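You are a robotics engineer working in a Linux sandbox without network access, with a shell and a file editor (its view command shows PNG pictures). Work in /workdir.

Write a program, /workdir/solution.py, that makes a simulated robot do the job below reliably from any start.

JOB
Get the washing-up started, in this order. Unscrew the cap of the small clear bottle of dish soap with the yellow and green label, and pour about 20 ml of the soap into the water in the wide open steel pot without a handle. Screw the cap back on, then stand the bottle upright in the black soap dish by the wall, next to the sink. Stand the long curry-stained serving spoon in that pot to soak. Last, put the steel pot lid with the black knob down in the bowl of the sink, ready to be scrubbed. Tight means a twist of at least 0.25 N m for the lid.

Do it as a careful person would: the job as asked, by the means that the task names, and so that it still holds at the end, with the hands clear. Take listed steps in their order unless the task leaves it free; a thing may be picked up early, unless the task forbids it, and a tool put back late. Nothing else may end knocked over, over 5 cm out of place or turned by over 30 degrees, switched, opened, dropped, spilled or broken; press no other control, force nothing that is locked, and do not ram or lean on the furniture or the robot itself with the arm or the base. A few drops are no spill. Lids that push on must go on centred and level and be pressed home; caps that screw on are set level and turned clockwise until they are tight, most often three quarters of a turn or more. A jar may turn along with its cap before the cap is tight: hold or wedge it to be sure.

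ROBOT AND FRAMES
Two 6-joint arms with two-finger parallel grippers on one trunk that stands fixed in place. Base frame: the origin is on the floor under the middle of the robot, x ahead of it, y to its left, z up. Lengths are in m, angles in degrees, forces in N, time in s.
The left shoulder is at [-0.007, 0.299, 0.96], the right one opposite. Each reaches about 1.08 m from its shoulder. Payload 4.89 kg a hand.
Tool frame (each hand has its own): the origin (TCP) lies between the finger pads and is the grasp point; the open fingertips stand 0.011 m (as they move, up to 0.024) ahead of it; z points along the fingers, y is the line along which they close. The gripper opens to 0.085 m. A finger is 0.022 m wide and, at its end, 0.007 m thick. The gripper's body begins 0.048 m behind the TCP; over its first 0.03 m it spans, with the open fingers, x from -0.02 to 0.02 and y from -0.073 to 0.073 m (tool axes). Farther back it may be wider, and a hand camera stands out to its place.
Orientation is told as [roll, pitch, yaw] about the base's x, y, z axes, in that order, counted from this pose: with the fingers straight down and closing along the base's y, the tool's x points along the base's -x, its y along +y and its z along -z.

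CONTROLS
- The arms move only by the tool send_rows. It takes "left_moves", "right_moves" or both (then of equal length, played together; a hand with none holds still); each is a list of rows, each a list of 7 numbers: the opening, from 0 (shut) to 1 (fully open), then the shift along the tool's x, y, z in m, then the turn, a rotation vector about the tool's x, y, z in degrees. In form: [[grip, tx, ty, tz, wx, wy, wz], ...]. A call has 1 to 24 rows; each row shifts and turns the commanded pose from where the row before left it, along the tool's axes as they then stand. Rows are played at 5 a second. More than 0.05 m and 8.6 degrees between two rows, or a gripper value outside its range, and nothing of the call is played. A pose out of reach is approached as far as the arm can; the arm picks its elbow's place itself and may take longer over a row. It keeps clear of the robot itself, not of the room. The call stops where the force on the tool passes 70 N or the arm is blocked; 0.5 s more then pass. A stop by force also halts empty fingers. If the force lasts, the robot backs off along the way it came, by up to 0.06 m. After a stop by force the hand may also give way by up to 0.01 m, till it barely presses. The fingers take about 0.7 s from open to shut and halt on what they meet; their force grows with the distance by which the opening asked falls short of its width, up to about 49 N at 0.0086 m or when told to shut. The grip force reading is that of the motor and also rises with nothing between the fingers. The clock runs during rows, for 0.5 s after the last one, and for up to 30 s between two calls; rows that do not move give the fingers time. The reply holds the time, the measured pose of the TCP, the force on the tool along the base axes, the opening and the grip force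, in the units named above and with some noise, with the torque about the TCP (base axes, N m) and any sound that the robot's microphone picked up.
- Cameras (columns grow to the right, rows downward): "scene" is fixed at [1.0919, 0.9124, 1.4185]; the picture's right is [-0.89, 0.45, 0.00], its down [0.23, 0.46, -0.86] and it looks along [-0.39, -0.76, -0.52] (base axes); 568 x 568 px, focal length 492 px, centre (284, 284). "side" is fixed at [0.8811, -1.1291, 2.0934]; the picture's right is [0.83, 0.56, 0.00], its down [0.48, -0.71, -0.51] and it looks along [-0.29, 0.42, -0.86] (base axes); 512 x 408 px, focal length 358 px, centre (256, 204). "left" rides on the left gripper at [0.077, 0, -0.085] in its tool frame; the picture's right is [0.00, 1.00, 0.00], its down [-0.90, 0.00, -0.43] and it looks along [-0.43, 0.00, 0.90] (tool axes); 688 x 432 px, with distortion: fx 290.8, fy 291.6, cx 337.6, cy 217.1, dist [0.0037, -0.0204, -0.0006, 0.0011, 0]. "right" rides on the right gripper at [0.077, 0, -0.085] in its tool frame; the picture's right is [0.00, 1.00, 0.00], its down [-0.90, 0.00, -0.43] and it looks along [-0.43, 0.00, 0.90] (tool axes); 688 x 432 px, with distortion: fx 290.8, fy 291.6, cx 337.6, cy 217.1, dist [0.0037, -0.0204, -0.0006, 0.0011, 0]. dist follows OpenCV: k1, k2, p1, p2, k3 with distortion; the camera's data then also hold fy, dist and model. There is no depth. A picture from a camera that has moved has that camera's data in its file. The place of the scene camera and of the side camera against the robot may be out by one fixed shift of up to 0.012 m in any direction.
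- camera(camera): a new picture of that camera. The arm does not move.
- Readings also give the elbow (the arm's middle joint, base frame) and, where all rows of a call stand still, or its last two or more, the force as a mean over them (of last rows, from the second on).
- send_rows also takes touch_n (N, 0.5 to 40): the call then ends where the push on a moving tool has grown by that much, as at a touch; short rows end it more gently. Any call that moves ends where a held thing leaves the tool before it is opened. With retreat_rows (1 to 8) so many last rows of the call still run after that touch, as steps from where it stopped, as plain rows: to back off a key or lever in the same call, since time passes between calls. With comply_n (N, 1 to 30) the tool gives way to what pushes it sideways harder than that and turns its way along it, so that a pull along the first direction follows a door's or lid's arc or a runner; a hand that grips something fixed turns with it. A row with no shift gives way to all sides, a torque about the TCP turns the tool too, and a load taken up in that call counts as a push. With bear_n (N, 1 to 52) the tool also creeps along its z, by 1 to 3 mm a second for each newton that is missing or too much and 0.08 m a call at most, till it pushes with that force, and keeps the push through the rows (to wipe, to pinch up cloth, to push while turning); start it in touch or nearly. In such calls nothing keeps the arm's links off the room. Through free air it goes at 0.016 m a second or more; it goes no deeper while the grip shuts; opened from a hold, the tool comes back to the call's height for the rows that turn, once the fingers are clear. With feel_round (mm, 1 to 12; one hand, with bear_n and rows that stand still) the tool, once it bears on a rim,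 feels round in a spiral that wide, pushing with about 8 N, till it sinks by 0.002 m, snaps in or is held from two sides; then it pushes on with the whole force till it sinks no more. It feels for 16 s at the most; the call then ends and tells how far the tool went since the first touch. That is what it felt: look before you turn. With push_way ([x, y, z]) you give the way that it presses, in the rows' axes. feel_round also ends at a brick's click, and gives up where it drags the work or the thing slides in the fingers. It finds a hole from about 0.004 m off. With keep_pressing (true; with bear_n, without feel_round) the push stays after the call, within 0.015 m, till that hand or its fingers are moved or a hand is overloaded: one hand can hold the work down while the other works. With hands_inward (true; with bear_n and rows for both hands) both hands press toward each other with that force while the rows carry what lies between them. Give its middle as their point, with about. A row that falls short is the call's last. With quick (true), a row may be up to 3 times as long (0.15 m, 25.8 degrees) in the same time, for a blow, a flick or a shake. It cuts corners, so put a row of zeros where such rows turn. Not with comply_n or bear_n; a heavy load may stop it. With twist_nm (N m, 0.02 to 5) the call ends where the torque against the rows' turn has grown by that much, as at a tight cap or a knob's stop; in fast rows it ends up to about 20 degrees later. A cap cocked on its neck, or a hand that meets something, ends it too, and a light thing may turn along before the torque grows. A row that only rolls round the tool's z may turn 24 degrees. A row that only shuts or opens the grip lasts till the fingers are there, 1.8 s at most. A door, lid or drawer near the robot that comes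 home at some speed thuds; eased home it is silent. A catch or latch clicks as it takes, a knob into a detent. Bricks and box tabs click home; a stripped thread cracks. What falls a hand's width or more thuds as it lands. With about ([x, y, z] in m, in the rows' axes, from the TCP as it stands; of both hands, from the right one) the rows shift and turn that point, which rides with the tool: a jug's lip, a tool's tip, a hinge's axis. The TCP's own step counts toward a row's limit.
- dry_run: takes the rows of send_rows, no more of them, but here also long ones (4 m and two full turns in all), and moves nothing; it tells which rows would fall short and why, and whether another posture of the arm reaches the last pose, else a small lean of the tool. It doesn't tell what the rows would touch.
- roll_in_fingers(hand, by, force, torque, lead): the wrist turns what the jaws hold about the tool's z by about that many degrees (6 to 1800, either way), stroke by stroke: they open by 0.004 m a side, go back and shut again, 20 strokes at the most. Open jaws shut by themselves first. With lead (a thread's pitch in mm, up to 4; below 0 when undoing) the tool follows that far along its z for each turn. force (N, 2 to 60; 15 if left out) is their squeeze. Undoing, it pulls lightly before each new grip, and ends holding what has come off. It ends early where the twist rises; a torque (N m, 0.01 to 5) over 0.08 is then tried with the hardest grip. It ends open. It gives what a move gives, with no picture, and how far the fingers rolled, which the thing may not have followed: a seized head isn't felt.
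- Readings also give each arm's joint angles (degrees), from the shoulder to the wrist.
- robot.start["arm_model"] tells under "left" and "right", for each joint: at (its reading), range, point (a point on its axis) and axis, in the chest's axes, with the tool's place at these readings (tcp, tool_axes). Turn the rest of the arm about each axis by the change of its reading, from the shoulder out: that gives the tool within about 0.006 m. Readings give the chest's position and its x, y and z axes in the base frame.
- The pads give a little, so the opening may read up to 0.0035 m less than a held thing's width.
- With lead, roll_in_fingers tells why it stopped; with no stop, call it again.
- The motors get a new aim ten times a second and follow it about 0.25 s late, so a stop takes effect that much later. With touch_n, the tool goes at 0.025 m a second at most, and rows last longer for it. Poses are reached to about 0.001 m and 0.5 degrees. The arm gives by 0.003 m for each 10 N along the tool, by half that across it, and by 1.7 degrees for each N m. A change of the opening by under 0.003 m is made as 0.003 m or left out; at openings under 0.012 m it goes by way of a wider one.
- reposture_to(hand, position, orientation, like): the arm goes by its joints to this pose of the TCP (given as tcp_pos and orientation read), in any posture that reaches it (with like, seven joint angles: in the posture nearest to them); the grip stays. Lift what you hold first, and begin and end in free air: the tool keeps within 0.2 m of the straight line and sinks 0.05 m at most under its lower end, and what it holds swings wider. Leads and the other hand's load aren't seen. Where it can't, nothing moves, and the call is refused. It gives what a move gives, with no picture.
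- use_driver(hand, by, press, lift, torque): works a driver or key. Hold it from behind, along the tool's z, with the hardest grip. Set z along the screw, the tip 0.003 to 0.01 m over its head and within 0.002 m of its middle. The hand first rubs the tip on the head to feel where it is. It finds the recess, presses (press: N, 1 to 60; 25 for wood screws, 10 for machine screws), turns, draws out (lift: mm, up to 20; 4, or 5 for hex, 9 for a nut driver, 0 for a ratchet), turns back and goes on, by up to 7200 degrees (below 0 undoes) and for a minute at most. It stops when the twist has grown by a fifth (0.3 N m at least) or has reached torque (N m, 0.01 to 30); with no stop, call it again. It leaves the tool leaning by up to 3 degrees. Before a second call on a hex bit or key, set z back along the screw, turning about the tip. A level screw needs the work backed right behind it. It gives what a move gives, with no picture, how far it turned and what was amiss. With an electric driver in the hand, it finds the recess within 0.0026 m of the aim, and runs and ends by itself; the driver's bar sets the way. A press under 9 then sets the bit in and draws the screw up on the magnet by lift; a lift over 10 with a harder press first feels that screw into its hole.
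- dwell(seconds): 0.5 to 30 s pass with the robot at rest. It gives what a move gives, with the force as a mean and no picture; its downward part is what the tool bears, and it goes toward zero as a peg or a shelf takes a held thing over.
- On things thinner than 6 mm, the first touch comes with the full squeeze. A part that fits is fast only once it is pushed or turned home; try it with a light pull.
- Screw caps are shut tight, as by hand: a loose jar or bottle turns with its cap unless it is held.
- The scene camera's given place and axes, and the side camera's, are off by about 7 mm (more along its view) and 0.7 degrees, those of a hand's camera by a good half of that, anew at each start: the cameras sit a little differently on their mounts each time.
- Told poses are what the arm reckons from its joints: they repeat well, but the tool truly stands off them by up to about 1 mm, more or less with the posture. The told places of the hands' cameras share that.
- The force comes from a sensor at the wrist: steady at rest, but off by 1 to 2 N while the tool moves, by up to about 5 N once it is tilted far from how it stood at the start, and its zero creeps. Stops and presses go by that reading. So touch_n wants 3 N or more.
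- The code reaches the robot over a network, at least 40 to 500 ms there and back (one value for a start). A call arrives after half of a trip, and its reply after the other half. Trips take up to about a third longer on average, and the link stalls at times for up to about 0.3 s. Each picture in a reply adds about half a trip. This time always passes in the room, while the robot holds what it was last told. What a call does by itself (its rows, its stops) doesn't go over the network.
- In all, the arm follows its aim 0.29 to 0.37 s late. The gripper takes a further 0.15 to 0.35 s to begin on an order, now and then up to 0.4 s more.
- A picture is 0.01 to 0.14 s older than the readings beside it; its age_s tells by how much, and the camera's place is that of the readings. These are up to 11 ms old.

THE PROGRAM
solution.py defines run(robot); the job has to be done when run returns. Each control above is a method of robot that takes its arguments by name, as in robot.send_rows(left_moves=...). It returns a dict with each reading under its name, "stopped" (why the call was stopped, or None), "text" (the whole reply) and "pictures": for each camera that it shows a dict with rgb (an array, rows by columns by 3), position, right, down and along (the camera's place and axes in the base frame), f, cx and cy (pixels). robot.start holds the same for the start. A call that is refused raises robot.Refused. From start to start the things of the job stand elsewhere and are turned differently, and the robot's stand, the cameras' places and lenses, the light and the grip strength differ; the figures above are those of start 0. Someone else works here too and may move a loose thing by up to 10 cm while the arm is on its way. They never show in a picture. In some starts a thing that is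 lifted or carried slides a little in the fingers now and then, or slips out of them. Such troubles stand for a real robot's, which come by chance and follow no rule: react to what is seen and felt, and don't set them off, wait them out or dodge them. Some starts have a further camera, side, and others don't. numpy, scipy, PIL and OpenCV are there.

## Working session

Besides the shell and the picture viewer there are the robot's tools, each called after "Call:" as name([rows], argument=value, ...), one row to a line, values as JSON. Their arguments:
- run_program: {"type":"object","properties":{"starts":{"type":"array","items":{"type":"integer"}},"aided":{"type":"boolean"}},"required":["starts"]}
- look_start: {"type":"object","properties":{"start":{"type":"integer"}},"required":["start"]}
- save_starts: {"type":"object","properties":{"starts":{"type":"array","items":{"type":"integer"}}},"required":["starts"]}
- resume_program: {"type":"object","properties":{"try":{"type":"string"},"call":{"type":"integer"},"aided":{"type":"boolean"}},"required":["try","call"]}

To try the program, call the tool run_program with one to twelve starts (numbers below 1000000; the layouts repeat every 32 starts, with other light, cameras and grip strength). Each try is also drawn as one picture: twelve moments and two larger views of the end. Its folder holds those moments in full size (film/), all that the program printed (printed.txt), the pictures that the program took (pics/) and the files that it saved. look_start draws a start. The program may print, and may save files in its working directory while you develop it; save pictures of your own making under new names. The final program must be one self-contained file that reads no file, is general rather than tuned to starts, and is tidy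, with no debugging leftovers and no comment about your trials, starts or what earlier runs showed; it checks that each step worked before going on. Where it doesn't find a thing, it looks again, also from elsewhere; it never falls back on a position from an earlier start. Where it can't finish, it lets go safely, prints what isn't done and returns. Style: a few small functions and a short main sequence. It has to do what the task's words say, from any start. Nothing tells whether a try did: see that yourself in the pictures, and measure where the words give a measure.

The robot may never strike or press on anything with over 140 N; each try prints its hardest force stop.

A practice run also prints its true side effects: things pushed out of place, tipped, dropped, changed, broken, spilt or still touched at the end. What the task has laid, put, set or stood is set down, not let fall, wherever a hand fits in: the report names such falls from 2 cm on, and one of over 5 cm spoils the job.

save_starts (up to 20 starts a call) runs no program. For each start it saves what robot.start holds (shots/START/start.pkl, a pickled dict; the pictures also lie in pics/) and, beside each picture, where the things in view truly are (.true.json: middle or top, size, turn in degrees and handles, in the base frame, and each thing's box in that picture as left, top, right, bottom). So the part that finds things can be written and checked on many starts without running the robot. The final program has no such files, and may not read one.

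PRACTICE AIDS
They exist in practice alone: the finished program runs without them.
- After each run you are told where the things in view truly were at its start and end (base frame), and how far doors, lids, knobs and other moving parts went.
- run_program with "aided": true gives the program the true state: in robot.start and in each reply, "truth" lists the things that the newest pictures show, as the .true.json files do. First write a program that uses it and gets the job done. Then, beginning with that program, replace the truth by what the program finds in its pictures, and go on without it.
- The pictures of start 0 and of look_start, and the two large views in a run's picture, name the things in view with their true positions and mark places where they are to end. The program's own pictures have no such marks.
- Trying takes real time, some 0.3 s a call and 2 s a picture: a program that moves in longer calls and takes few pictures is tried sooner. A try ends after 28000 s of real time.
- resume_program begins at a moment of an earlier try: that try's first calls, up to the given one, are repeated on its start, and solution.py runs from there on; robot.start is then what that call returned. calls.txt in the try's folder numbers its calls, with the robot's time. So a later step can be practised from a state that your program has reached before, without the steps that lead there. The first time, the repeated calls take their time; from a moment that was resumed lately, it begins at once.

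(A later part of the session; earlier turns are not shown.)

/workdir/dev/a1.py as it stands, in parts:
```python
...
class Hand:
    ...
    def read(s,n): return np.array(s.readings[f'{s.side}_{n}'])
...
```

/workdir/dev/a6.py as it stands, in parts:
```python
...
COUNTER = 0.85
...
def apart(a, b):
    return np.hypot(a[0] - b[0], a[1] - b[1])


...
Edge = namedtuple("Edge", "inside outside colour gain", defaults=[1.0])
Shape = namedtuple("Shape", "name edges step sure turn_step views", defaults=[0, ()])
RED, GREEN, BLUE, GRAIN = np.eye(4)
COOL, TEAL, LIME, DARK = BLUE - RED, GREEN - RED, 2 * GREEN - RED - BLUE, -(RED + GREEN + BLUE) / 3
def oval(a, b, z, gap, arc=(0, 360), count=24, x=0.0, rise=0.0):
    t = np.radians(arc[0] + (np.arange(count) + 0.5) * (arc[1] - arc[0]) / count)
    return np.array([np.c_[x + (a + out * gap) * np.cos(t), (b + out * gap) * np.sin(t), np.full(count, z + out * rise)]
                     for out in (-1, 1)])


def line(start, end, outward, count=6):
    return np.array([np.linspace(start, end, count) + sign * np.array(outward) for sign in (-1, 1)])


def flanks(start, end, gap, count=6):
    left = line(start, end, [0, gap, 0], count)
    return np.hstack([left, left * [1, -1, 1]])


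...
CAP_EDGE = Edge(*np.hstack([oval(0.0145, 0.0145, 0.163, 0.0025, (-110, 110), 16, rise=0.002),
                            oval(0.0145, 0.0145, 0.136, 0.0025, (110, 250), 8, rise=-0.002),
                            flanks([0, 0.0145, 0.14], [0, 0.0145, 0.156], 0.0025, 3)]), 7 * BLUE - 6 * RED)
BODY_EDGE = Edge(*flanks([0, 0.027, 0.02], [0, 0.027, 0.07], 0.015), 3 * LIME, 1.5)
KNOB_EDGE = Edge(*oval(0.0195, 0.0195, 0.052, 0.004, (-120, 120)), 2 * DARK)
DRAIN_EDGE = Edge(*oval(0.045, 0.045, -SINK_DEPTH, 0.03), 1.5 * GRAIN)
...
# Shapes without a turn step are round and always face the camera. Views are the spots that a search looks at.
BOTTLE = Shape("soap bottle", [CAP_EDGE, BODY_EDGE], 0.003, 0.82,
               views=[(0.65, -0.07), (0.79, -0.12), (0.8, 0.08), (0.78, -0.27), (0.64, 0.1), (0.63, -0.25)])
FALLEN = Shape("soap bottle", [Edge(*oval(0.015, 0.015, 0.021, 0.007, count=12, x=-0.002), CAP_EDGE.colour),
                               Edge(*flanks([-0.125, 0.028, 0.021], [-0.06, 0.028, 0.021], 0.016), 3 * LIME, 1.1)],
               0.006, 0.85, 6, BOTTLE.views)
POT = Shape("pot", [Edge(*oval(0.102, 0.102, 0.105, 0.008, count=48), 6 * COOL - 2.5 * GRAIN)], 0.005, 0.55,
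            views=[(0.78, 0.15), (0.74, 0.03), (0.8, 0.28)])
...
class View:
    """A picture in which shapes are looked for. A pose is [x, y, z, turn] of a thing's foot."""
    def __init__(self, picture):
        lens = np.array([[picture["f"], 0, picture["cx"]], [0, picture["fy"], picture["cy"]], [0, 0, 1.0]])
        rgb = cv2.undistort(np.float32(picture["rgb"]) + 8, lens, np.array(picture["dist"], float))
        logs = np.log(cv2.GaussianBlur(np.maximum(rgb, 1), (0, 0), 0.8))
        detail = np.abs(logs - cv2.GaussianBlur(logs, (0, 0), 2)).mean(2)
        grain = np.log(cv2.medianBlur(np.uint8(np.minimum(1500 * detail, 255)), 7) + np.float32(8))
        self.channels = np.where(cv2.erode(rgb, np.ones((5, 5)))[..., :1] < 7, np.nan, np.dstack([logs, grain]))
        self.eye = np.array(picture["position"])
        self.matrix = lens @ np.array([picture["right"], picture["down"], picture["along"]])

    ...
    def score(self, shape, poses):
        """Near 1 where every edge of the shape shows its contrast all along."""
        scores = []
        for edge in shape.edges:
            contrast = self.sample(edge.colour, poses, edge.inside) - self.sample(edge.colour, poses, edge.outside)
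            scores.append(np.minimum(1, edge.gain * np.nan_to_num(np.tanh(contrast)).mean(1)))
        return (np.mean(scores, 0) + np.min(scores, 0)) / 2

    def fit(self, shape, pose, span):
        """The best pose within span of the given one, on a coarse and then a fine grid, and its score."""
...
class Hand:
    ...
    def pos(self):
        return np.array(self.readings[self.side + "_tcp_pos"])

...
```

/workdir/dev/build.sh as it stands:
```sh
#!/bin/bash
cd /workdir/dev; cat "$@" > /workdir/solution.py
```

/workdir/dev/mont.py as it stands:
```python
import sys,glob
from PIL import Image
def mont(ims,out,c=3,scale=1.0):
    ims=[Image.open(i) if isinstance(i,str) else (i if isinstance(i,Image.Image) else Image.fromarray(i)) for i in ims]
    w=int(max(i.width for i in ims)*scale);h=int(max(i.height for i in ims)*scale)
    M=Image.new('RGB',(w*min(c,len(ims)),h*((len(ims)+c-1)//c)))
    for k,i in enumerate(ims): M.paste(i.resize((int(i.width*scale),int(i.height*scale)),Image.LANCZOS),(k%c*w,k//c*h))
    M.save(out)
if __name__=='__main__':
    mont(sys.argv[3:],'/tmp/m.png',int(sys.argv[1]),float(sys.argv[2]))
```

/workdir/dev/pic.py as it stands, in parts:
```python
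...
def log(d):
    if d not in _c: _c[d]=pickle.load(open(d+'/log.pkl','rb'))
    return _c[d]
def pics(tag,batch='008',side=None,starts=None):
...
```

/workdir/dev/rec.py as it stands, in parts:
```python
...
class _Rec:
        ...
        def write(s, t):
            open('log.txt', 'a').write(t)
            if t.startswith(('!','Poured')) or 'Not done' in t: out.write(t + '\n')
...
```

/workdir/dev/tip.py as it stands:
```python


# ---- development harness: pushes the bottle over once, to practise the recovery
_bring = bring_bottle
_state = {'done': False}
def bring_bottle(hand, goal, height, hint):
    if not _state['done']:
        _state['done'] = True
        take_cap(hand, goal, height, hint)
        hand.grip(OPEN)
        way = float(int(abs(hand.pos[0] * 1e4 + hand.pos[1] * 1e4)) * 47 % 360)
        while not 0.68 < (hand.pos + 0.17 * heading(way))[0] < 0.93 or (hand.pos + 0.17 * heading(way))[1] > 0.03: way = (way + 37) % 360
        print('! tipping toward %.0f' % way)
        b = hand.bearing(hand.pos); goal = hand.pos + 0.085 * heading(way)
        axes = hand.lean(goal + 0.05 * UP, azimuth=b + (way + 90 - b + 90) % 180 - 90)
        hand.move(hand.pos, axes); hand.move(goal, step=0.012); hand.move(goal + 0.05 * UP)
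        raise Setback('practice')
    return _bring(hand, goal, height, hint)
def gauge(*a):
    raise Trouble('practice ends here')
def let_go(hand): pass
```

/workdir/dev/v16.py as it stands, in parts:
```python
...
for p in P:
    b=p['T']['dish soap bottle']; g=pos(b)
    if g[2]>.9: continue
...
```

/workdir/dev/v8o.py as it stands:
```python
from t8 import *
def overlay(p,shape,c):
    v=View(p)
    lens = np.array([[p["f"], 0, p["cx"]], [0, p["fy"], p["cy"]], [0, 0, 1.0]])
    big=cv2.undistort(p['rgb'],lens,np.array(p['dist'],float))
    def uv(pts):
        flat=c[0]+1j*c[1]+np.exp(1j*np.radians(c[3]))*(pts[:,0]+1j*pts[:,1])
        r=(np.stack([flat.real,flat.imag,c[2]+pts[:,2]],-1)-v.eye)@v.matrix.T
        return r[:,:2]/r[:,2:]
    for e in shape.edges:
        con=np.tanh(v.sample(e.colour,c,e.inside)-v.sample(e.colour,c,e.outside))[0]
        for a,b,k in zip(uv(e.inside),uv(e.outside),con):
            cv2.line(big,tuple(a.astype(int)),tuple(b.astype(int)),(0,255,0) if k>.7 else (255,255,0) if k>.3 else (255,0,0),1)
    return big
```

```bash
cd /workdir; for s in 37 35 55 58; do echo == $s; awk '/setback: practice/{f=1} f' runs/015_start$s/log.txt | awk '/^PIC/{p=$2" "substr($4,1,8); su=($4 ~ /stand_up/); next} su{print p, $0}' | sed 's/<take_cap.*lambda>//; s/soap bottle//; s/  */ /g; s/the force on the tool changed by as much as//' | cut -c1-150 | head -9; done
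```

```text
== 37
57 sighting fit [ 0.8963 -0.0306 0.85 -103.1098] 0.98 
59 close_in fit [ 0.8835 -0.0267 0.85 -101.6761] 0.74 LOW
63 sighting fit [ 0.8961 -0.0315 0.85 -103.2504] 0.98 
65 close_in fit [ 0.8838 -0.0265 0.85 -101.4618] 0.73 LOW
69 sighting fit [ 0.8397 0.0883 0.85 137.7364] 0.58 LOW
71 sighting fit [ 0.893 -0.0234 0.85 -99.7163] 0.92 
73 close_in fit [ 0.8814 -0.0265 0.85 -104.4372] 0.78 LOW
77 sighting fit [ 0.8971 -0.027 0.85 -101.7516] 0.98 
79 close_in fit [ 0.8838 -0.0258 0.85 -101.5727] 0.75 LOW
== 35
56 sighting fit [ 1.0263 -0.1785 0.85 88.3347] 0.79 LOW
58 sighting fit [ 1.0272 -0.1775 0.85 88.062 ] 0.78 LOW
60 sighting fit [ 0.7219 -0.1911 0.85 166.5095] 0.99 
62 close_in fit [ 0.701 -0.1796 0.85 166.2666] 0.88 
64 close_in fit [ 0.6996 -0.1804 0.85 165.9324] 0.77 LOW
68 sighting fit [ 0.7186 -0.1916 0.85 168.1155] 1.0 
70 close_in fit [ 0.7011 -0.1801 0.85 166.2336] 0.89 
72 close_in fit [ 0.7001 -0.18 0.85 165.9312] 0.77 LOW
76 sighting fit [ 0.956 0.2046 0.85 -130.9077] 0.63 LOW
== 55
62 sighting fit [ 0.8496 -0.0141 0.85 37.2794] 0.98 
64 close_in fit [ 0.8535 -0.0077 0.85 37.9216] 0.98 
66 close_in fit [ 0.8554 -0.0067 0.85 37.4959] 0.9 
66 close_in stop 67 108.7 aim<close_in<take<stand_up<take_cap stopped in row 4 (right hand):  [0.5497, 0.4995, 1.2002] [0.8384, -0.0122, 0.9744]
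71 sighting fit [ 0.8497 -0.0143 0.85 37.1954] 0.98 
73 close_in fit [ 0.8539 -0.0071 0.85 38.1962] 0.98 
75 close_in fit [ 0.8548 -0.0061 0.85 37.9448] 0.91 
75 close_in stop 76 123.9 aim<close_in<take<stand_up<take_cap stopped in row 3 (right hand):  [0.5497, 0.4995, 1.2002] [0.8371, -0.0123, 0.9775]
80 sighting fit [ 0.8538 -0.0149 0.85 36.8463] 0.91 
== 58
54 sighting fit [ 0.8102 -0.0045 0.85 7.6735] 0.92 
56 close_in fit [ 0.809 -0.0099 0.85 5.1312] 0.89 
58 close_in fit [ 0.8106 -0.0108 0.85 4.005 ] 0.9 
58 close_in stop 59 91.6 aim<close_in<take<stand_up<take_cap stopped in row 14 (right hand):  [0.55, 0.4999, 1.2003] [0.8095, -0.0087, 0.9293]
63 sighting fit [ 0.8102 -0.0039 0.85 8.0843] 0.91 
65 close_in fit [ 0.811 -0.0118 0.85 3.6469] 0.89 
67 close_in fit [ 0.8111 -0.0115 0.85 3.582 ] 0.9 
67 close_in stop 68 106.3 aim<close_in<take<stand_up<take_cap stopped in row 13 (right hand):  [0.55, 0.4999, 1.2003] [0.8111, -0.0116, 0.9291]
72 sighting fit [ 0.6601 -0.0246 0.85 -171.5153] 1.0 
```

```bash
cd /workdir/dev; cat > v18.py <<'E'
from pic import *
from a6 import *
D=[]
for b,ss in (('013',[37]),('014',[37,35,56,38]),('015',[37,32,35,50,58,55])):
    for s in ss:
        P=[p for p in pics('(sightings|close_in)<take<(take_cap|stand_up).*',b,starts=[s]) if 'dish soap bottle' in p['T'] and pos(p['T']['dish soap bottle'])[2]<.9]
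        if not P: continue
        g0=pos(P[-1]['T']['dish soap bottle']) if s!=58 else pos(P[3]['T']['dish soap bottle'])
        P=[p for p in P if apart(pos(p['T']['dish soap bottle']),g0)<.01]
        keys=set(); Q=[]
        for p in P:
            k=tuple(np.round(p['position'],2))
            if k not in keys and not (p['tag'].startswith('close') and p['position'][2]<1.03): keys.add(k); p['v']=View(p); Q.append(p)
        best=max((( *p['v'].fit(FALLEN,[*g0[:2],COUNTER,0],[.09,.09,0,180]),) for p in Q[:7]),key=lambda t:t[1]) if g0[2]>.8 else (None,0)
        for p in Q: D.append((p,best[0],b+'/'+str(s)))
print(len(D))
def mk(x0,x1,gain,col=3*LIME,gap=.007): return FALLEN._replace(edges=[Edge(*oval(.015,.015,.021,gap,count=12,x=-.002),CAP_EDGE.colour),Edge(*flanks([x0,.028,.021],[x1,.028,.021],.016),col,gain)])
neck=Edge(*flanks([-.1,.0,.021],[-.06,.0,.021],0)[:1].repeat(2,0),LIME)
V={'cur':FALLEN,'a':mk(-.105,-.055,1.1),'b':mk(-.11,-.06,1.3),'c':mk(-.1,-.06,1.0),'d':mk(-.105,-.055,1.2,2*LIME)}
for k,sh in V.items():
    T=[];C=[];F=[]
    for p,c,name in D:
        v=p['v']
        if c is not None:
            sc=v.fit(sh,c,[.025,.025,0,12])[1]
            if p['tag'].startswith('close'):
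                if apart(p['rd'][p['side']+'_tcp_pos'],c)<.07: C.append(round(float(sc),2))
            else: T.append(round(float(sc),2))
        X=np.stack(np.meshgrid(np.arange(.6,1.1,.006),np.arange(-.36,.26,.006),[COUNTER],np.arange(0,360,8)),-1).reshape(-1,4)
        s0=v.score(sh._replace(edges=sh.edges[:1]),X[::45]); X=X[np.repeat(s0,45)>.55]
        if c is not None: X=X[np.hypot(X[:,0]-c[0],X[:,1]-c[1])>.04]
        if len(X): sc=v.score(sh,X); F.append((round(float(sc.max()),2),name,p['tag'][:1]))
    print(k,'close',sorted(C)[:5],'far q',np.percentile(T,[10,25,50]),'false',sorted(F)[::-1][:6])
E
time python3 v18.py
```

```text
132
cur close [0.74, 0.75, 0.77, 0.78, 0.87] far q [0.72 0.94 0.98] false [(0.99, '015/58', 's'), (0.98, '015/58', 's'), (0.98, '015/58', 's'), (0.97, '015/58', 's'), (0.96, '015/58', 's'), (0.94, '015/58', 's')]
a close [0.85, 0.85, 0.86, 0.89, 0.89] far q [0.727 0.94  0.98 ] false [(1.0, '015/58', 's'), (1.0, '015/58', 's'), (1.0, '015/58', 's'), (1.0, '015/58', 's'), (1.0, '015/58', 's'), (1.0, '015/58', 's')]
b close [0.89, 0.9, 0.92, 0.95, 0.96] far q [0.737 0.96  0.99 ] false [(1.0, '015/58', 's'), (1.0, '015/58', 's'), (1.0, '015/58', 's'), (1.0, '015/58', 's'), (1.0, '015/58', 's'), (1.0, '015/58', 's')]
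c close [0.79, 0.8, 0.8, 0.82, 0.87] far q [0.717 0.9   0.97 ] false [(0.98, '015/58', 's'), (0.98, '015/58', 's'), (0.98, '015/58', 's'), (0.98, '015/58', 's'), (0.98, '015/58', 's'), (0.98, '015/58', 's')]
d close [0.75, 0.75, 0.75, 0.8, 0.88] far q [0.72 0.91 0.98] false [(1.0, '015/58', 's'), (1.0, '015/58', 's'), (1.0, '015/58', 's'), (1.0, '015/58', 's'), (1.0, '015/58', 's'), (1.0, '015/58', 's')]
real	0m50.941s
user	0m49.845s
sys	0m1.347s
```

```bash
cd /workdir/dev; sed -i "s|        for p in Q: D.append|        if s==58: best=(np.array([.66,-.0246,.85,-171.5]),1)\n        for p in Q: D.append|" v18.py; sed -i "s|^V={.*|V={'b':mk(-.11,-.06,1.3),'e':mk(-.11,-.06,1.4,gap=.006),'f':mk(-.11,-.06,1.3,gap=.009),'g':FALLEN._replace(edges=[Edge(*oval(.015,.015,.021,.007,count=12,x=-.002),CAP_EDGE.colour),mk(-.11,-.06,1.3).edges[1],Edge(*oval(.015,.015,.021,.007,count=12,x=-.002),5*BLUE-4*GREEN)]),'h':FALLEN._replace(edges=[Edge(*oval(.015,.015,.021,.007,count=12,x=-.002),7*BLUE-6*GREEN),mk(-.11,-.06,1.3).edges[1]])}|" v18.py; python3 v18.py
```

```text
132
b close [0.89, 0.9, 0.92, 0.95, 0.96] far q [0.737 0.96  0.99 ] false [(1.0, '015/58', 's'), (1.0, '015/58', 's'), (1.0, '015/58', 's'), (1.0, '015/58', 's'), (1.0, '015/58', 's'), (1.0, '015/58', 's')]
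e close [0.88, 0.89, 0.91, 0.97, 0.97] far q [0.724 0.93  0.975] false [(1.0, '015/58', 's'), (1.0, '015/58', 's'), (1.0, '015/58', 's'), (1.0, '015/58', 's'), (1.0, '015/58', 's'), (1.0, '015/58', 's')]
f close [0.91, 0.91, 0.93, 0.96, 0.96] far q [0.767 0.99  1.   ] false [(1.0, '015/58', 's'), (1.0, '015/58', 's'), (1.0, '015/58', 's'), (1.0, '015/58', 's'), (1.0, '015/58', 's'), (1.0, '015/58', 's')]
g close [0.68, 0.7, 0.73, 0.9, 0.91] far q [0.64 0.9  0.95] false [(0.96, '015/58', 's'), (0.96, '015/58', 's'), (0.96, '015/58', 's'), (0.96, '015/58', 's'), (0.96, '015/58', 's'), (0.95, '015/58', 's')]
h close [0.77, 0.78, 0.81, 0.94, 0.94] far q [0.7  0.93 0.97] false [(0.99, '015/58', 's'), (0.98, '015/58', 's'), (0.98, '015/58', 's'), (0.98, '015/58', 's'), (0.98, '015/58', 's'), (0.98, '015/58', 's')]
```

```bash
cd /workdir/dev; cat > v19.py <<'E'
from pic import *
from a6 import *
from v8o import overlay
ims=[]
for p in pics('.*','015',starts=[58]):
    if p['n'] in (54,56,72):
        v=View(p); c,sc=v.fit(FALLEN,[.75,-.05,COUNTER,0],[.2,.2,0,180]); print(p['n'],c.round(3),sc,{k:pos(t) for k,t in p['seen'].items() if k in('lid','dish soap bottle')}); ims.append(overlay(p,FALLEN,c))
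mont(ims,'/tmp/a.png',3,.75)
E
python3 v19.py; awk '/setback: practice/{f=1} f' ../runs/015_start58/log.txt | grep -E 'stop|^!' | sed 's/<take_cap.*lambda>//; s/the force on the tool changed by as much as//' | cut -c1-170 | head -14
```

```text
54 [ 0.81  -0.005  0.85   7.376] 0.9150971 {'dish soap bottle': array([ 0.73 , -0.017,  0.877]), 'lid': array([ 0.658, -0.026,  0.877])}
56 [ 0.809 -0.01   0.85   5.285] 0.88156414 {'dish soap bottle': array([ 0.73 , -0.017,  0.877]), 'lid': array([ 0.658, -0.026,  0.877])}
72 [   0.66    -0.025    0.85  -171.528] 0.9969371 {'dish soap bottle': array([ 0.73 , -0.017,  0.877]), 'lid': array([ 0.658, -0.026,  0.877])}
! setback: practice
  stop 59 91.6 aim<close_in<take<stand_up<take_cap stopped in row 14 (right hand):  [0.55, 0.4999, 1.2003] [0.8095, -0.0087, 0.9293]
  stop 68 106.3 aim<close_in<take<stand_up<take_cap stopped in row 13 (right hand):  [0.55, 0.4999, 1.2003] [0.8111, -0.0116, 0.9291]
  stop 82 141.4 lower<set_down<stand_up<take_cap<bring_bottle stopped in row 23 (right hand):  [0.5501, 0.4998, 1.2003] [0.7109, -0.1805, 0.8841]
  stop 83 142.7 lower<set_down<stand_up<take_cap<bring_bottle stopped in row 3 (right hand):   [0.55, 0.4999, 1.2003] [0.7111, -0.1802, 0.884]
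  stop 87 148.9 carry<stand_up<take_cap<bring_bottle<bring_bottle<square_up stopped in row 3 (right hand): the held thing left the tool; the commanded  [0.5501, 0.4998, 1
! setback: the right hand lost what it held
  stop 134 219.9 lower<set_down<stand_up<take_cap<bring_bottle stopped in row 7 (right hand):   [0.5501, 0.5001, 1.2001] [0.7099, -0.1794, 0.9126]
  stop 135 221.2 lower<set_down<stand_up<take_cap<bring_bottle stopped in row 3 (right hand):   [0.5502, 0.5, 1.2001] [0.7101, -0.1791, 0.9115]
  stop 142 239.6 lower<set_down<stand_up<take_cap<bring_bottle stopped in row 22 (right hand):  [0.5501, 0.5, 1.2002] [0.6976, -0.18, 1.0096]
  stop 143 240.8 lower<set_down<stand_up<take_cap<bring_bottle stopped in row 3 (right hand):   [0.5501, 0.5, 1.2002] [0.6974, -0.18, 1.0096]
! setback: the bottle had fallen over
  stop 163 273.0 lower<set_down<bring_bottle<bring_bottle<square_up stopped in row 22 (right hand):  [0.5499, 0.5002, 1.2002] [0.7101, -0.2804, 1.0087]
  stop 164 274.1 lower<set_down<bring_bottle<bring_bottle<square_up stopped in row 3 (right hand):   [0.5498, 0.5003, 1.2002] [0.71, -0.2804, 1.0087]
```

View /tmp/a.png

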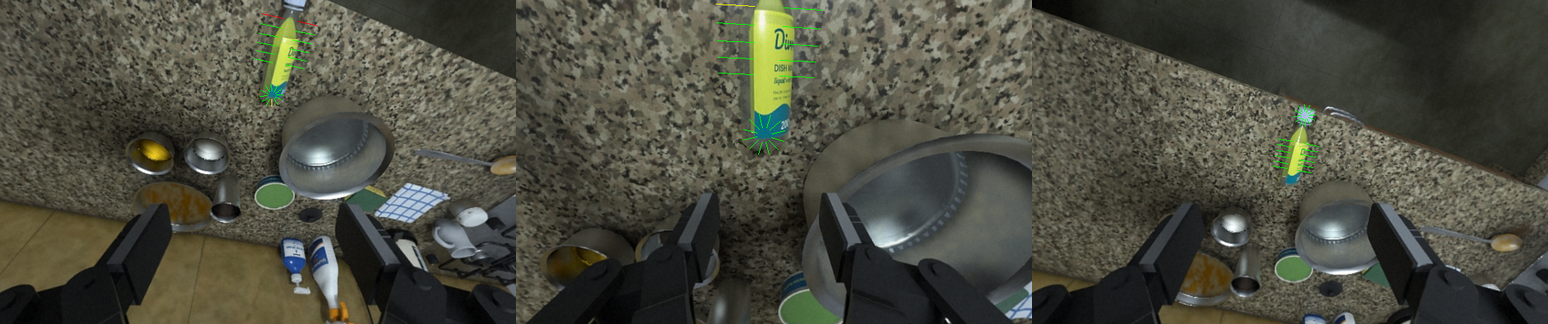

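```bash
cd /workdir/dev; python3 - <<'E'
import re
s=open('v18.py').read()
s=re.sub(r"\nV=\{.*","""
def mc(col,gap=.009,gain=1.0): return FALLEN._replace(edges=[Edge(*oval(.015,.015,.021,gap,count=12,x=-.002),col,gain),mk(-.11,-.06,1.3).edges[1]])
V={'1':mc(7*BLUE-8*GREEN+2*RED),'2':mc(7*BLUE-9*GREEN+3*RED),'3':mc(10*BLUE-14*GREEN+5*RED),'4':mc(6*BLUE-7*GREEN+3*RED),'5':mc(10*BLUE-12*GREEN+4*RED)}""",s)
open('v18.py','w').write(s)
E
python3 v18.py | sed "s/'0//g; s/'//g"
```

```text
132
1 close [0.73, 0.75, 0.79, 0.93, 0.95] far q [0.724 0.96  0.98 ] false [(0.96, 15/55, c), (0.96, 15/35, s), (0.95, 15/58, s), (0.95, 15/55, s), (0.95, 15/55, s), (0.95, 15/50, s)]
2 close [0.7, 0.73, 0.76, 0.92, 0.94] far q [0.714  0.9525 0.98  ] false [(0.96, 15/35, s), (0.95, 15/58, s), (0.95, 15/55, s), (0.95, 15/55, s), (0.95, 15/55, c), (0.95, 15/50, s)]
3 close [0.78, 0.8, 0.83, 0.96, 0.96] far q [0.769 0.97  0.99 ] false [(0.97, 15/55, c), (0.97, 15/35, s), (0.97, 15/32, s), (0.96, 15/58, s), (0.96, 15/55, s), (0.96, 15/55, s)]
4 close [0.65, 0.7, 0.7, 0.95, 0.95] far q [0.697 0.98  0.99 ] false [(1.0, 15/35, s), (0.99, 15/58, s), (0.99, 15/35, s), (0.99, 15/32, s), (0.99, 15/32, s), (0.99, 14/38, s)]
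5 close [0.77, 0.79, 0.83, 0.96, 0.96] far q [0.768 0.99  1.   ] false [(1.0, 15/35, s), (1.0, 15/32, s), (0.99, 15/58, s), (0.99, 15/55, s), (0.99, 15/55, c), (0.99, 15/35, s)]
```

```bash
cd /workdir/dev; python3 - <<'E'
import re
s=open('v18.py').read()
s=re.sub(r"\nV=\{.*","""
def mn(x,gap=.009,k=3,gain=1.3):
    e=mk(-.11,-.06,gain,gap=gap).edges
    return FALLEN._replace(edges=e+[Edge(np.array([[-.075,y,.021] for y in (-.008,.008)]),np.array([[x,y,.021] for y in (-.01,.01)]),k*LIME)])
V={'1':mn(-.022),'2':mn(-.026),'3':mn(-.024,.008,4)}""",s)
open('v18.py','w').write(s)
E
python3 v18.py | sed "s/'0//g; s/'//g"
```

```text
132
1 close [0.89, 0.9, 0.91, 0.91, 0.91] far q [0.764 0.95  0.99 ] false [(0.98, 15/58, c), (0.97, 15/58, s), (0.97, 15/55, s), (0.97, 15/55, s), (0.97, 15/55, c), (0.97, 15/50, s)]
2 close [0.87, 0.87, 0.87, 0.89, 0.91] far q [0.755 0.93  0.98 ] false [(0.97, 15/58, s), (0.97, 15/50, s), (0.96, 15/58, c), (0.96, 15/55, s), (0.96, 15/55, s), (0.96, 15/55, s)]
3 close [0.91, 0.91, 0.92, 0.93, 0.93] far q [0.754  0.9425 0.99  ] false [(0.99, 15/50, s), (0.99, 15/50, s), (0.98, 15/58, c), (0.98, 15/55, s), (0.98, 15/32, s), (0.97, 15/55, s)]
```

```bash
cd /workdir/dev; python3 - <<'E'
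import re
s=open('v18.py').read()
s=re.sub(r"\nV=\{.*","\nV={'1':mn(-.022)}",s)
s=s.replace("F.append((round(float(sc.max()),2),name,p['tag'][:1]))","F.append((round(float(sc.max()),2),name,p['tag'][:1])); G.append((sc.max(),name,p,X[sc.argmax()],c))").replace("T=[];C=[];F=[]","T=[];C=[];F=[];G=[]")
s+='''
from v8o import overlay
G.sort(key=lambda t:-t[0]); seen=set(); ims=[]
for sc,name,p,x,c in G:
    if name not in seen and len(seen)<6:
        seen.add(name); print(name,round(float(sc),2),x.round(2),None if c is None else c.round(2)); ims.append(overlay(p,sh,x))
mont(ims[:3],'/tmp/a.png',3,.75)
'''
open('v20.py','w').write(s)
E
python3 v20.py | tail -6
```

```text
015/58 0.98 [  1.02   0.07   0.85 200.  ] [   0.66   -0.02    0.85 -171.5 ]
015/55 0.97 [  0.96  -0.05   0.85 208.  ] [ 0.85 -0.01  0.85 37.14]
015/50 0.97 [  0.95   0.14   0.85 224.  ] [   0.7    -0.07    0.85 -126.88]
014/56 0.97 [  1.01   0.     0.85 200.  ] [   0.76   -0.14    0.85 -144.74]
015/32 0.97 [  1.04  -0.17   0.85 352.  ] [  0.74  -0.18   0.85 -76.22]
015/35 0.96 [  1.1   -0.3    0.85 328.  ] [  0.72  -0.19   0.85 168.11]
```

View /tmp/a.png

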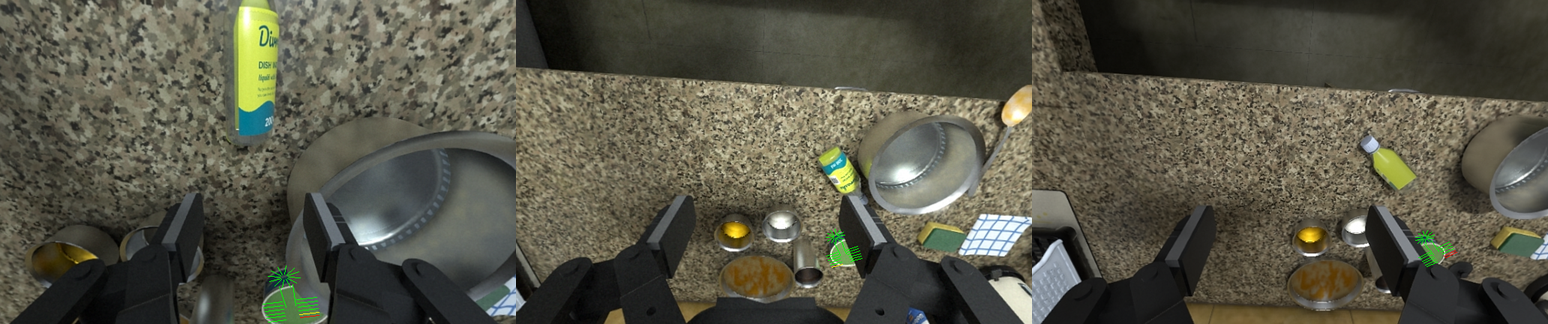

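```bash
cd /workdir/dev; python3 - <<'E'
import re
s=open('v20.py').read()
s=re.sub(r"\nV=\{.*","""
def m2(kt,kw,gain,neck=True):
    body=flanks([-.11,.028,.021],[-.06,.028,.021],.016,4)
    if neck: body=np.hstack([body,np.array([np.c_[np.full(4,x),np.linspace(-.01,.01,4),np.full(4,.021)] for x in (-.07,-.022)])])
    return FALLEN._replace(edges=[Edge(*oval(.015,.015,.021,.009,count=12,x=-.002),CAP_EDGE.colour),Edge(*body,kt*TEAL,gain),Edge(*body,kw*(2*RED-GREEN-BLUE),gain)])
V={'1':m2(10,4,1.2),'2':m2(15,6,1.2),'3':m2(15,6,1.1),'4':m2(15,6,1.2,False)}""",s)
s=s.replace("mont(ims","#mont(ims")
open('v21.py','w').write(s)
E
python3 v21.py | sed "s/'0//g; s/'//g" | head -8
```

```text
132
1 close [0.5, 0.5, 0.54, 0.69, 0.79] far q [0.657  0.7925 0.86  ] false [(0.84, 14/56, s), (0.83, 15/58, s), (0.82, 15/58, s), (0.77, 15/35, s), (0.76, 15/35, s), (0.76, 14/35, s)]
2 close [0.54, 0.55, 0.61, 0.83, 0.89] far q [0.724  0.9025 0.96  ] false [(0.87, 14/56, s), (0.85, 15/58, s), (0.84, 15/58, s), (0.83, 15/35, s), (0.83, 14/56, s), (0.83, 14/56, s)]
3 close [0.51, 0.51, 0.57, 0.77, 0.83] far q [0.694  0.8425 0.905 ] false [(0.85, 14/56, s), (0.84, 15/58, s), (0.83, 15/58, s), (0.8, 15/35, s), (0.78, 15/35, s), (0.78, 15/35, s)]
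4 close [0.38, 0.39, 0.48, 0.75, 0.83] far q [0.75 0.88 0.99] false [(1.0, 15/58, s), (1.0, 15/58, s), (1.0, 15/58, s), (1.0, 15/58, s), (1.0, 15/58, s), (1.0, 15/58, s)]
015/58 1.0 [ 0.81 -0.01  0.85  8.  ] [   0.66   -0.02    0.85 -171.5 ]
015/37 0.95 [ 0.96  0.1   0.85 48.  ] [   0.9    -0.03    0.85 -101.58]
014/56 0.93 [ 0.89 -0.05  0.85 32.  ] [   0.76   -0.14    0.85 -144.74]
```

```bash
cd /workdir/dev; python3 - <<'E'
import re
s=open('v21.py').read()
s=re.sub(r"\nV=\{.*","""
def m3(cols):
    body=np.hstack([flanks([-.11,.028,.021],[-.06,.028,.021],.016,4),np.array([np.c_[np.full(4,x),np.linspace(-.01,.01,4),np.full(4,.021)] for x in (-.07,-.022)])])
    return FALLEN._replace(edges=[Edge(*oval(.015,.015,.021,.009,count=12,x=-.002),CAP_EDGE.colour)]+[Edge(*body,c,g) for c,g in cols])
V={'teal':m3([(15*TEAL,1.2)]),'lime':m3([(3*LIME,1.2)]),'t+y':m3([(15*TEAL,1.2),(-4*COOL,1.2)]),'t+y2':m3([(15*TEAL,1.2),(2*(3*RED-GREEN-2*BLUE),1.3)]),'y':m3([(-4*COOL,1.2)])}""",s)
s=s[:s.index('from v8o import')]
open('v22.py','w').write(s)
E
python3 v22.py | sed "s/'0//g; s/'//g" | head -8
```

```text
132
teal close [0.88, 0.88, 0.89, 0.9, 0.93] far q [0.742  0.9025 0.96  ] false [(1.0, 15/58, c), (1.0, 15/58, c), (1.0, 15/55, s), (1.0, 15/55, s), (1.0, 15/55, s), (1.0, 15/50, s)]
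lime close [0.89, 0.89, 0.89, 0.91, 0.91] far q [0.757  0.9825 1.    ] false [(1.0, 15/55, s), (1.0, 15/50, s), (1.0, 15/50, s), (0.99, 15/58, c), (0.99, 15/55, s), (0.99, 14/38, s)]
t+y close [0.7, 0.7, 0.71, 0.84, 0.9] far q [0.73 0.91 0.96] false [(0.87, 15/58, s), (0.87, 14/56, s), (0.86, 15/58, c), (0.85, 15/58, s), (0.83, 15/35, s), (0.82, 15/50, s)]
t+y2 close [0.63, 0.64, 0.65, 0.83, 0.9] far q [0.73 0.91 0.96] false [(0.87, 15/58, s), (0.87, 14/56, s), (0.85, 15/58, s), (0.83, 15/35, s), (0.83, 14/56, s), (0.83, 14/56, s)]
y close [0.72, 0.73, 0.73, 0.87, 0.9] far q [0.737 0.95  0.99 ] false [(1.0, 15/58, s), (1.0, 15/58, s), (1.0, 15/58, s), (1.0, 15/58, s), (1.0, 15/58, s), (1.0, 15/58, s)]
```

```bash
cd /workdir/dev; python3 - <<'E'
import re
s=open('a6.py').read()
a=s.index('FALLEN = Shape('); b=s.index('POT = Shape(')
s=s[:a]+'''FALLEN = Shape("soap bottle", [Edge(*oval(0.015, 0.015, 0.021, 0.009, count=12, x=-0.002), CAP_EDGE.colour),
                               Edge(*LYING_BODY, 15 * TEAL, 1.2), Edge(*LYING_BODY, -5 * COOL, 1.35)],
               0.006, 0.82, 6, BOTTLE.views)
'''+s[b:]
s=s.replace('KNOB_EDGE = ','''LYING_BODY = np.hstack([flanks([-0.11, 0.028, 0.021], [-0.06, 0.028, 0.021], 0.016, 4),
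                        line([-0.046, -0.01, 0.021], [-0.046, 0.01, 0.021], [0.024, 0, 0], 4)])
KNOB_EDGE = ''',1)
open('a6.py','w').write(s)
t=open('v22.py').read()
open('v23.py','w').write(re.sub(r"\nV=\{.*","\nV={'a6':FALLEN}",t))
E
python3 v23.py | sed "s/'0//g; s/'//g"; ./build.sh a6.py tip.py rec.py
```

```text
132
a6 close [0.79, 0.8, 0.81, 0.9, 0.9] far q [0.74 0.91 0.96] false [(0.96, 14/38, s), (0.96, 14/38, s), (0.94, 15/50, s), (0.89, 15/58, c), (0.88, 15/58, s), (0.88, 15/58, s)]
```

Call:
run_program(starts=[37,35,58,56,45], aided=true)

```text
start 37: the program ran to its end; ended at 102 s after 66 calls; force stops 0; side effects: dish soap tipped; dish soap/cap is still touched; picture: runs/016_start37/film.png
truly, at the start (base frame, m): dish soap bottle middle [0.947, 0.148, 0.93], turned -25.0 degrees; rice pot middle [0.747, 0.166, 0.902], turned -104.0 degrees; black soap dish top [0.605, -1.234, 0.854], turned 180.0 degrees; serving spoon middle [0.753, 0.597, 0.861], turned 142.0 degrees; pot lid middle [0.674, -0.936, 0.878], turned 42.0 degrees; sink top [0.19, -1.05, 0.68], turned -180.0 degrees
truly, at the end (base frame, m): dish soap bottle middle [0.752, 0.042, 0.996], turned 47.0 degrees; rice pot middle [0.747, 0.166, 0.902], turned -104.0 degrees; black soap dish top [0.605, -1.234, 0.854], turned 180.0 degrees; serving spoon middle [0.753, 0.597, 0.861], turned 142.0 degrees; rice pot top [0.747, 0.166, 0.854], turned -104.0 degrees; pot lid middle [0.674, -0.936, 0.878], turned 42.0 degrees; sink top [0.19, -1.05, 0.68], turned -180.0 degrees; lid middle [0.805, -0.006, 1.0], turned 47.0 degrees; curd bowl middle [0.975, -0.095, 0.872], turned -180.0 degrees; tea tumbler middle [1.075, -0.025, 0.901], turned -180.0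 degrees; dishwash paste tub middle [1.058, 0.095, 0.868], turned -180.0 degrees; dal bowl middle [1.015, -0.215, 0.872], turned -180.0 degrees; top drawer middle [0.94, 0.202, 0.694], slid to 0.0 (shut 0.0, open 0.475); sponge middle [1.005, 0.34, 0.866]; sink plug middle [1.135, 0.245, 0.863], turned -180.0 degrees
truly, parts that move: spray bottle trigger turns from 0 (shut) to 20 (open) degrees: -0 at the start, -0 to -0 on the way, -0 at the end; soap dispenser pump slides from 0 (shut) to 13 (open) mm: -0 at the start, -0 to -0 on the way, -0 at the end; top drawer slides from 0 (shut) to 475 (open) mm: 0 at the start, 0 to 0 on the way, 0 at the end
! tipping toward 237
! setback: practice
Not done: soap into the pot and cap back on; bottle into the soap dish; spoon into the pot; lid into the sink (the left hand cannot reach [ 0.71 -0.18  1.01]).

start 35: the program ran to its end; ended at 207 s after 114 calls; force stops 0; side effects: dish soap/cap is still touched; picture: runs/016_start35/film.png
truly, at the start (base frame, m): dish soap bottle middle [0.88, -0.226, 0.93], turned -113.0 degrees; rice pot middle [0.782, 0.157, 0.902], turned -39.0 degrees; black soap dish top [0.605, -1.284, 0.854], turned 180.0 degrees; serving spoon middle [0.751, 0.421, 0.861], turned -170.0 degrees; rice pot top [0.782, 0.157, 0.854], turned -39.0 degrees; pot lid middle [0.694, -0.894, 0.878], turned 38.0 degrees; sink top [0.19, -1.1, 0.68], turned -180.0 degrees
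truly, at the end (base frame, m): dish soap bottle middle [0.707, -0.281, 0.93], turned -6.0 degrees; rice pot middle [0.782, 0.157, 0.902], turned -39.0 degrees; black soap dish top [0.605, -1.284, 0.854], turned 180.0 degrees; serving spoon middle [0.751, 0.421, 0.861], turned -170.0 degrees; rice pot top [0.782, 0.157, 0.854], turned -39.0 degrees; pot lid middle [0.694, -0.894, 0.878], turned 38.0 degrees; sink top [0.19, -1.1, 0.68], turned -180.0 degrees; lid middle [0.707, -0.28, 1.003], turned -6.0 degrees; curd bowl middle [0.975, -0.145, 0.872], turned -180.0 degrees; dal bowl middle [1.025, -0.258, 0.872], turned 178.0 degrees; tea tumbler middle [1.075, -0.075, 0.901], turned -180.0 degrees
! tipping toward 270
! setback: practice
! setback: the bottle had fallen over
Not done: soap into the pot and cap back on; bottle into the soap dish; spoon into the pot; lid into the sink (practice ends here).

start 58: the program ran to its end; ended at 219 s after 125 calls; force stops 0; side effects: dish soap/cap is still touched; picture: runs/016_start58/film.png
truly, at the start (base frame, m): dish soap bottle middle [0.832, -0.033, 0.93], turned 100.0 degrees; rice pot middle [0.864, 0.135, 0.902], turned 81.0 degrees; black soap dish top [0.605, -1.234, 0.854], turned 180.0 degrees; serving spoon middle [0.818, 0.504, 0.861], turned 100.0 degrees; pot lid middle [0.563, -0.922, 0.878], turned -19.0 degrees; sink top [0.19, -1.05, 0.68], turned -180.0 degrees
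truly, at the end (base frame, m): dish soap bottle middle [0.711, -0.279, 0.93], turned -2.0 degrees; rice pot middle [0.864, 0.135, 0.902], turned 81.0 degrees; black soap dish top [0.605, -1.234, 0.854], turned 180.0 degrees; serving spoon middle [0.818, 0.504, 0.861], turned 100.0 degrees; pot lid middle [0.563, -0.922, 0.878], turned -19.0 degrees; sink top [0.19, -1.05, 0.68], turned -180.0 degrees; lid middle [0.711, -0.279, 1.003], turned -2.0 degrees; dal bowl middle [1.015, -0.215, 0.872], turned -180.0 degrees; curd bowl middle [0.975, -0.095, 0.872], turned -180.0 degrees
! tipping toward 212
! setback: practice
! setback: the bottle had fallen over
Not done: soap into the pot and cap back on; bottle into the soap dish; spoon into the pot; lid into the sink (practice ends here).

start 56: the program ran to its end; ended at 296 s after 152 calls; force stops 0; side effects: dish soap/cap is still touched; picture: runs/016_start56/film.png
truly, at the start (base frame, m): dish soap bottle middle [0.911, -0.035, 0.93], turned -61.0 degrees; rice pot middle [0.819, 0.19, 0.902], turned -174.0 degrees; black soap dish top [0.605, -1.284, 0.854], turned 180.0 degrees; serving spoon middle [0.791, 0.394, 0.861], turned -7.0 degrees; rice pot top [0.819, 0.19, 0.854], turned -174.0 degrees; pot lid middle [0.796, -0.917, 0.878], turned -175.0 degrees; sink top [0.19, -1.1, 0.68], turned -180.0 degrees
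truly, at the end (base frame, m): dish soap bottle middle [0.709, -0.281, 0.93], turned 2.0 degrees; rice pot middle [0.819, 0.19, 0.902], turned -174.0 degrees; black soap dish top [0.605, -1.284, 0.854], turned 180.0 degrees; serving spoon middle [0.791, 0.394, 0.861], turned -7.0 degrees; rice pot top [0.819, 0.19, 0.854], turned -174.0 degrees; pot lid middle [0.796, -0.917, 0.878], turned -175.0 degrees; sink top [0.19, -1.1, 0.68], turned -180.0 degrees; lid middle [0.709, -0.28, 1.003], turned 2.0 degrees; curd bowl middle [0.975, -0.145, 0.872], turned -180.0 degrees; dal bowl middle [1.015, -0.265, 0.872], turned -180.0 degrees; tea tumbler middle [1.075, -0.075, 0.901], turned -180.0 degrees
! tipping toward 255
! setback: practice
! setback: the right hand lost what it held
! setback: the bottle had fallen over
Not done: soap into the pot and cap back on; bottle into the soap dish; spoon into the pot; lid into the sink (practice ends here).

start 45: the program ran to its end; ended at 259 s after 162 calls; force stops 0; side effects: dish soap/cap is still touched; picture: runs/016_start45/film.png
truly, at the start (base frame, m): dish soap bottle middle [0.889, -0.242, 0.93], turned 158.0 degrees; rice pot middle [0.796, 0.115, 0.902], turned 167.0 degrees; black soap dish top [0.605, -1.284, 0.854], turned 180.0 degrees; serving spoon middle [0.778, 0.49, 0.861], turned -155.0 degrees; rice pot top [0.796, 0.115, 0.854], turned 167.0 degrees; pot lid middle [0.769, -0.956, 0.878], turned 125.0 degrees; sink top [0.19, -1.1, 0.68], turned -180.0 degrees
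truly, at the end (base frame, m): dish soap bottle middle [0.711, -0.283, 0.93], turned -2.0 degrees; rice pot middle [0.796, 0.115, 0.902], turned 167.0 degrees; black soap dish top [0.605, -1.284, 0.854], turned 180.0 degrees; serving spoon middle [0.778, 0.49, 0.861], turned -155.0 degrees; rice pot top [0.796, 0.115, 0.854], turned 167.0 degrees; pot lid middle [0.769, -0.956, 0.878], turned 125.0 degrees; lid middle [0.711, -0.281, 1.003], turned -2.0 degrees; dal bowl middle [1.015, -0.265, 0.872], turned -180.0 degrees; curd bowl middle [0.986, -0.146, 0.872], turned -178.0 degrees; tea tumbler middle [1.075, -0.075, 0.901], turned -180.0 degrees
! tipping toward 98
! setback: practice
! setback: the right hand lost what it held
! setback: the bottle had fallen over
Not done: soap into the pot and cap back on; bottle into the soap dish; spoon into the pot; lid into the sink (practice ends here).
```

```bash
cd /workdir/dev; cat > v24.py <<'E'
from pic import *
for d in ('016_start56','016_start45','015_start58','016_start35'):
    L=log('/workdir/runs/'+d); print('==',d)
    idx=[i for i,e in enumerate(L) if 'stand_up' in e['stack'] and 'take' not in e['stack']]
    i0=idx[0]-1
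    for i in range(i0,i0+11):
        e=L[i]
        if e['call']!='send_rows': continue
        T={t['name']:t for t in e.get('truth',[])}
        cap=np.round((pos(T['lid'])-e['right_tcp_pos'])*1e3) if 'lid' in T else None
        ax=np.round((pos(T['lid'])-pos(T['dish soap bottle']))/.072,2) if 'lid' in T and 'dish soap bottle' in T else None
        print(i+1,[s for s in e['stack'] if s not in('call','send','follow','move')][0],np.round(e['right_tcp_pos'],3),e['right_width'],'cap-tcp',cap,'axis',ax,(e['stopped'] or '')[11:48])
        if 'left the tool' in (e['stopped'] or ''): break
E
python3 v24.py
```

```text
== 016_start56
62 grip [ 0.766 -0.135  0.884] 0.0288 cap-tcp [  4.   2. -12.] axis [-0.85 -0.56  0.  ] 
63 carry [ 0.767 -0.135  1.013] 0.0 cap-tcp [ -31.   -8. -142.] axis [-0.86 -0.51  0.  ] row 9 (right hand): the held thing le
== 016_start45
62 grip [ 0.916 -0.074  0.883] 0.029 cap-tcp [  3.   2. -10.] axis [0.18 0.99 0.  ] 
63 carry [ 0.916 -0.075  1.013] 0.029 cap-tcp [  3.   2. -10.] axis [0.19 1.   0.  ] 
64 carry [ 0.709 -0.181  1.012] 0.029 cap-tcp [  0.   2. -10.] axis [-0.04  1.    0.01] 
65 lower [ 0.71  -0.18   0.924] 0.029 cap-tcp [  0.   3. -10.] axis [-0.03  1.01  0.01] 
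66 lower [ 0.71  -0.179  0.881] 0.029 cap-tcp [  0.   2. -10.] axis [-0.03  1.    0.  ] row 24 (right hand): the force on the
67 lower [ 0.71  -0.18   0.881] 0.029 cap-tcp [  0.   3. -10.] axis [-0.03  1.01  0.  ] row 3 (right hand): the force on the 
68 grip [ 0.71  -0.18   0.881] 0.0703 cap-tcp [  1.   3. -10.] axis [-0.03  1.01  0.  ] 
69 stand_up [ 0.71  -0.174  0.883] 0.0703 cap-tcp [  1.  -3. -12.] axis [-0.03  1.01  0.  ] 
70 grip [ 0.71  -0.175  0.883] 0.0287 cap-tcp [ -0.  -3. -12.] axis [-0.03  1.    0.  ] 
71 carry [ 0.71  -0.175  0.913] 0.0287 cap-tcp [  0.  -3. -12.] axis [-0.03  1.    0.  ] 
72 carry [ 0.707 -0.175  0.949] 0.0 cap-tcp [ 11.  16. -78.] axis [0.21 0.99 0.  ] row 6 (right hand): the held thing le
== 015_start58
78 grip [ 0.652 -0.026  0.884] 0.0292 cap-tcp [ 7.  1. -7.] axis [-0.99 -0.13  0.  ] 
79 carry [ 0.652 -0.026  1.014] 0.0292 cap-tcp [ 7.  1. -8.] axis [-1.   -0.14  0.  ] 
80 carry [ 0.711 -0.18   1.013] 0.0292 cap-tcp [-0. -6. -7.] axis [0.03 1.   0.  ] 
81 lower [ 0.711 -0.18   0.923] 0.0292 cap-tcp [ 0. -6. -7.] axis [0.03 1.01 0.  ] 
82 lower [ 0.711 -0.18   0.884] 0.0292 cap-tcp [ 0. -6. -7.] axis [0.03 1.01 0.  ] row 23 (right hand): the force on the
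83 lower [ 0.711 -0.18   0.884] 0.0292 cap-tcp [-0. -6. -7.] axis [0.03 1.01 0.  ] row 3 (right hand): the force on the 
84 grip [ 0.711 -0.18   0.884] 0.07 cap-tcp [-0. -6. -7.] axis [0.01 1.01 0.  ] 
85 stand_up [ 0.71  -0.174  0.883] 0.07 cap-tcp [  1. -12.  -6.] axis [0.01 1.01 0.  ] 
86 grip [ 0.71  -0.174  0.883] 0.0288 cap-tcp [  0. -12.  -6.] axis [0.01 1.01 0.  ] 
87 carry [ 0.71  -0.174  0.913] 0.0 cap-tcp [-13.  -6. -42.] axis [0.24 0.97 0.  ] row 3 (right hand): the held thing le
== 016_start35
62 grip [ 1.008 -0.357  0.885] 0.0296 cap-tcp [ -7.  10. -12.] axis [ 0.69 -0.72  0.  ] 
63 carry [ 1.008 -0.356  1.016] 0.0296 cap-tcp [ -7.   9. -13.] axis [ 0.69 -0.72  0.  ] 
64 carry [ 0.71  -0.184  1.012] 0.0296 cap-tcp [ -1. -10. -12.] axis [0.15 1.   0.04] 
65 lower [ 0.711 -0.183  0.924] 0.0296 cap-tcp [ -1. -11. -12.] axis [0.15 0.99 0.04] 
66 lower [ 0.71  -0.184  0.886] 0.0296 cap-tcp [ -1. -11. -13.] axis [0.14 1.   0.  ] row 22 (right hand): the force on the
67 lower [ 0.71  -0.184  0.884] 0.0296 cap-tcp [ -1. -11. -13.] axis [ 0.14  1.   -0.01] row 4 (right hand): the force on the 
68 lower [ 0.71  -0.184  0.884] 0.0296 cap-tcp [ -1. -11. -13.] axis [ 0.14  1.   -0.01] row 2 (right hand): the force on the 
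69 grip [ 0.71  -0.184  0.884] 0.0699 cap-tcp [ -1. -11. -13.] axis [0.15 0.99 0.  ] 
70 stand_up [ 0.71  -0.174  0.884] 0.0699 cap-tcp [ -1. -21. -12.] axis [0.15 0.99 0.  ] 
71 grip [ 0.71  -0.174  0.884] 0.03 cap-tcp [ -1. -21. -13.] axis [0.15 0.99 0.  ] 
72 carry [ 0.71  -0.174  0.913] 0.03 cap-tcp [ -1. -21. -13.] axis [0.15 0.99 0.  ] 
```

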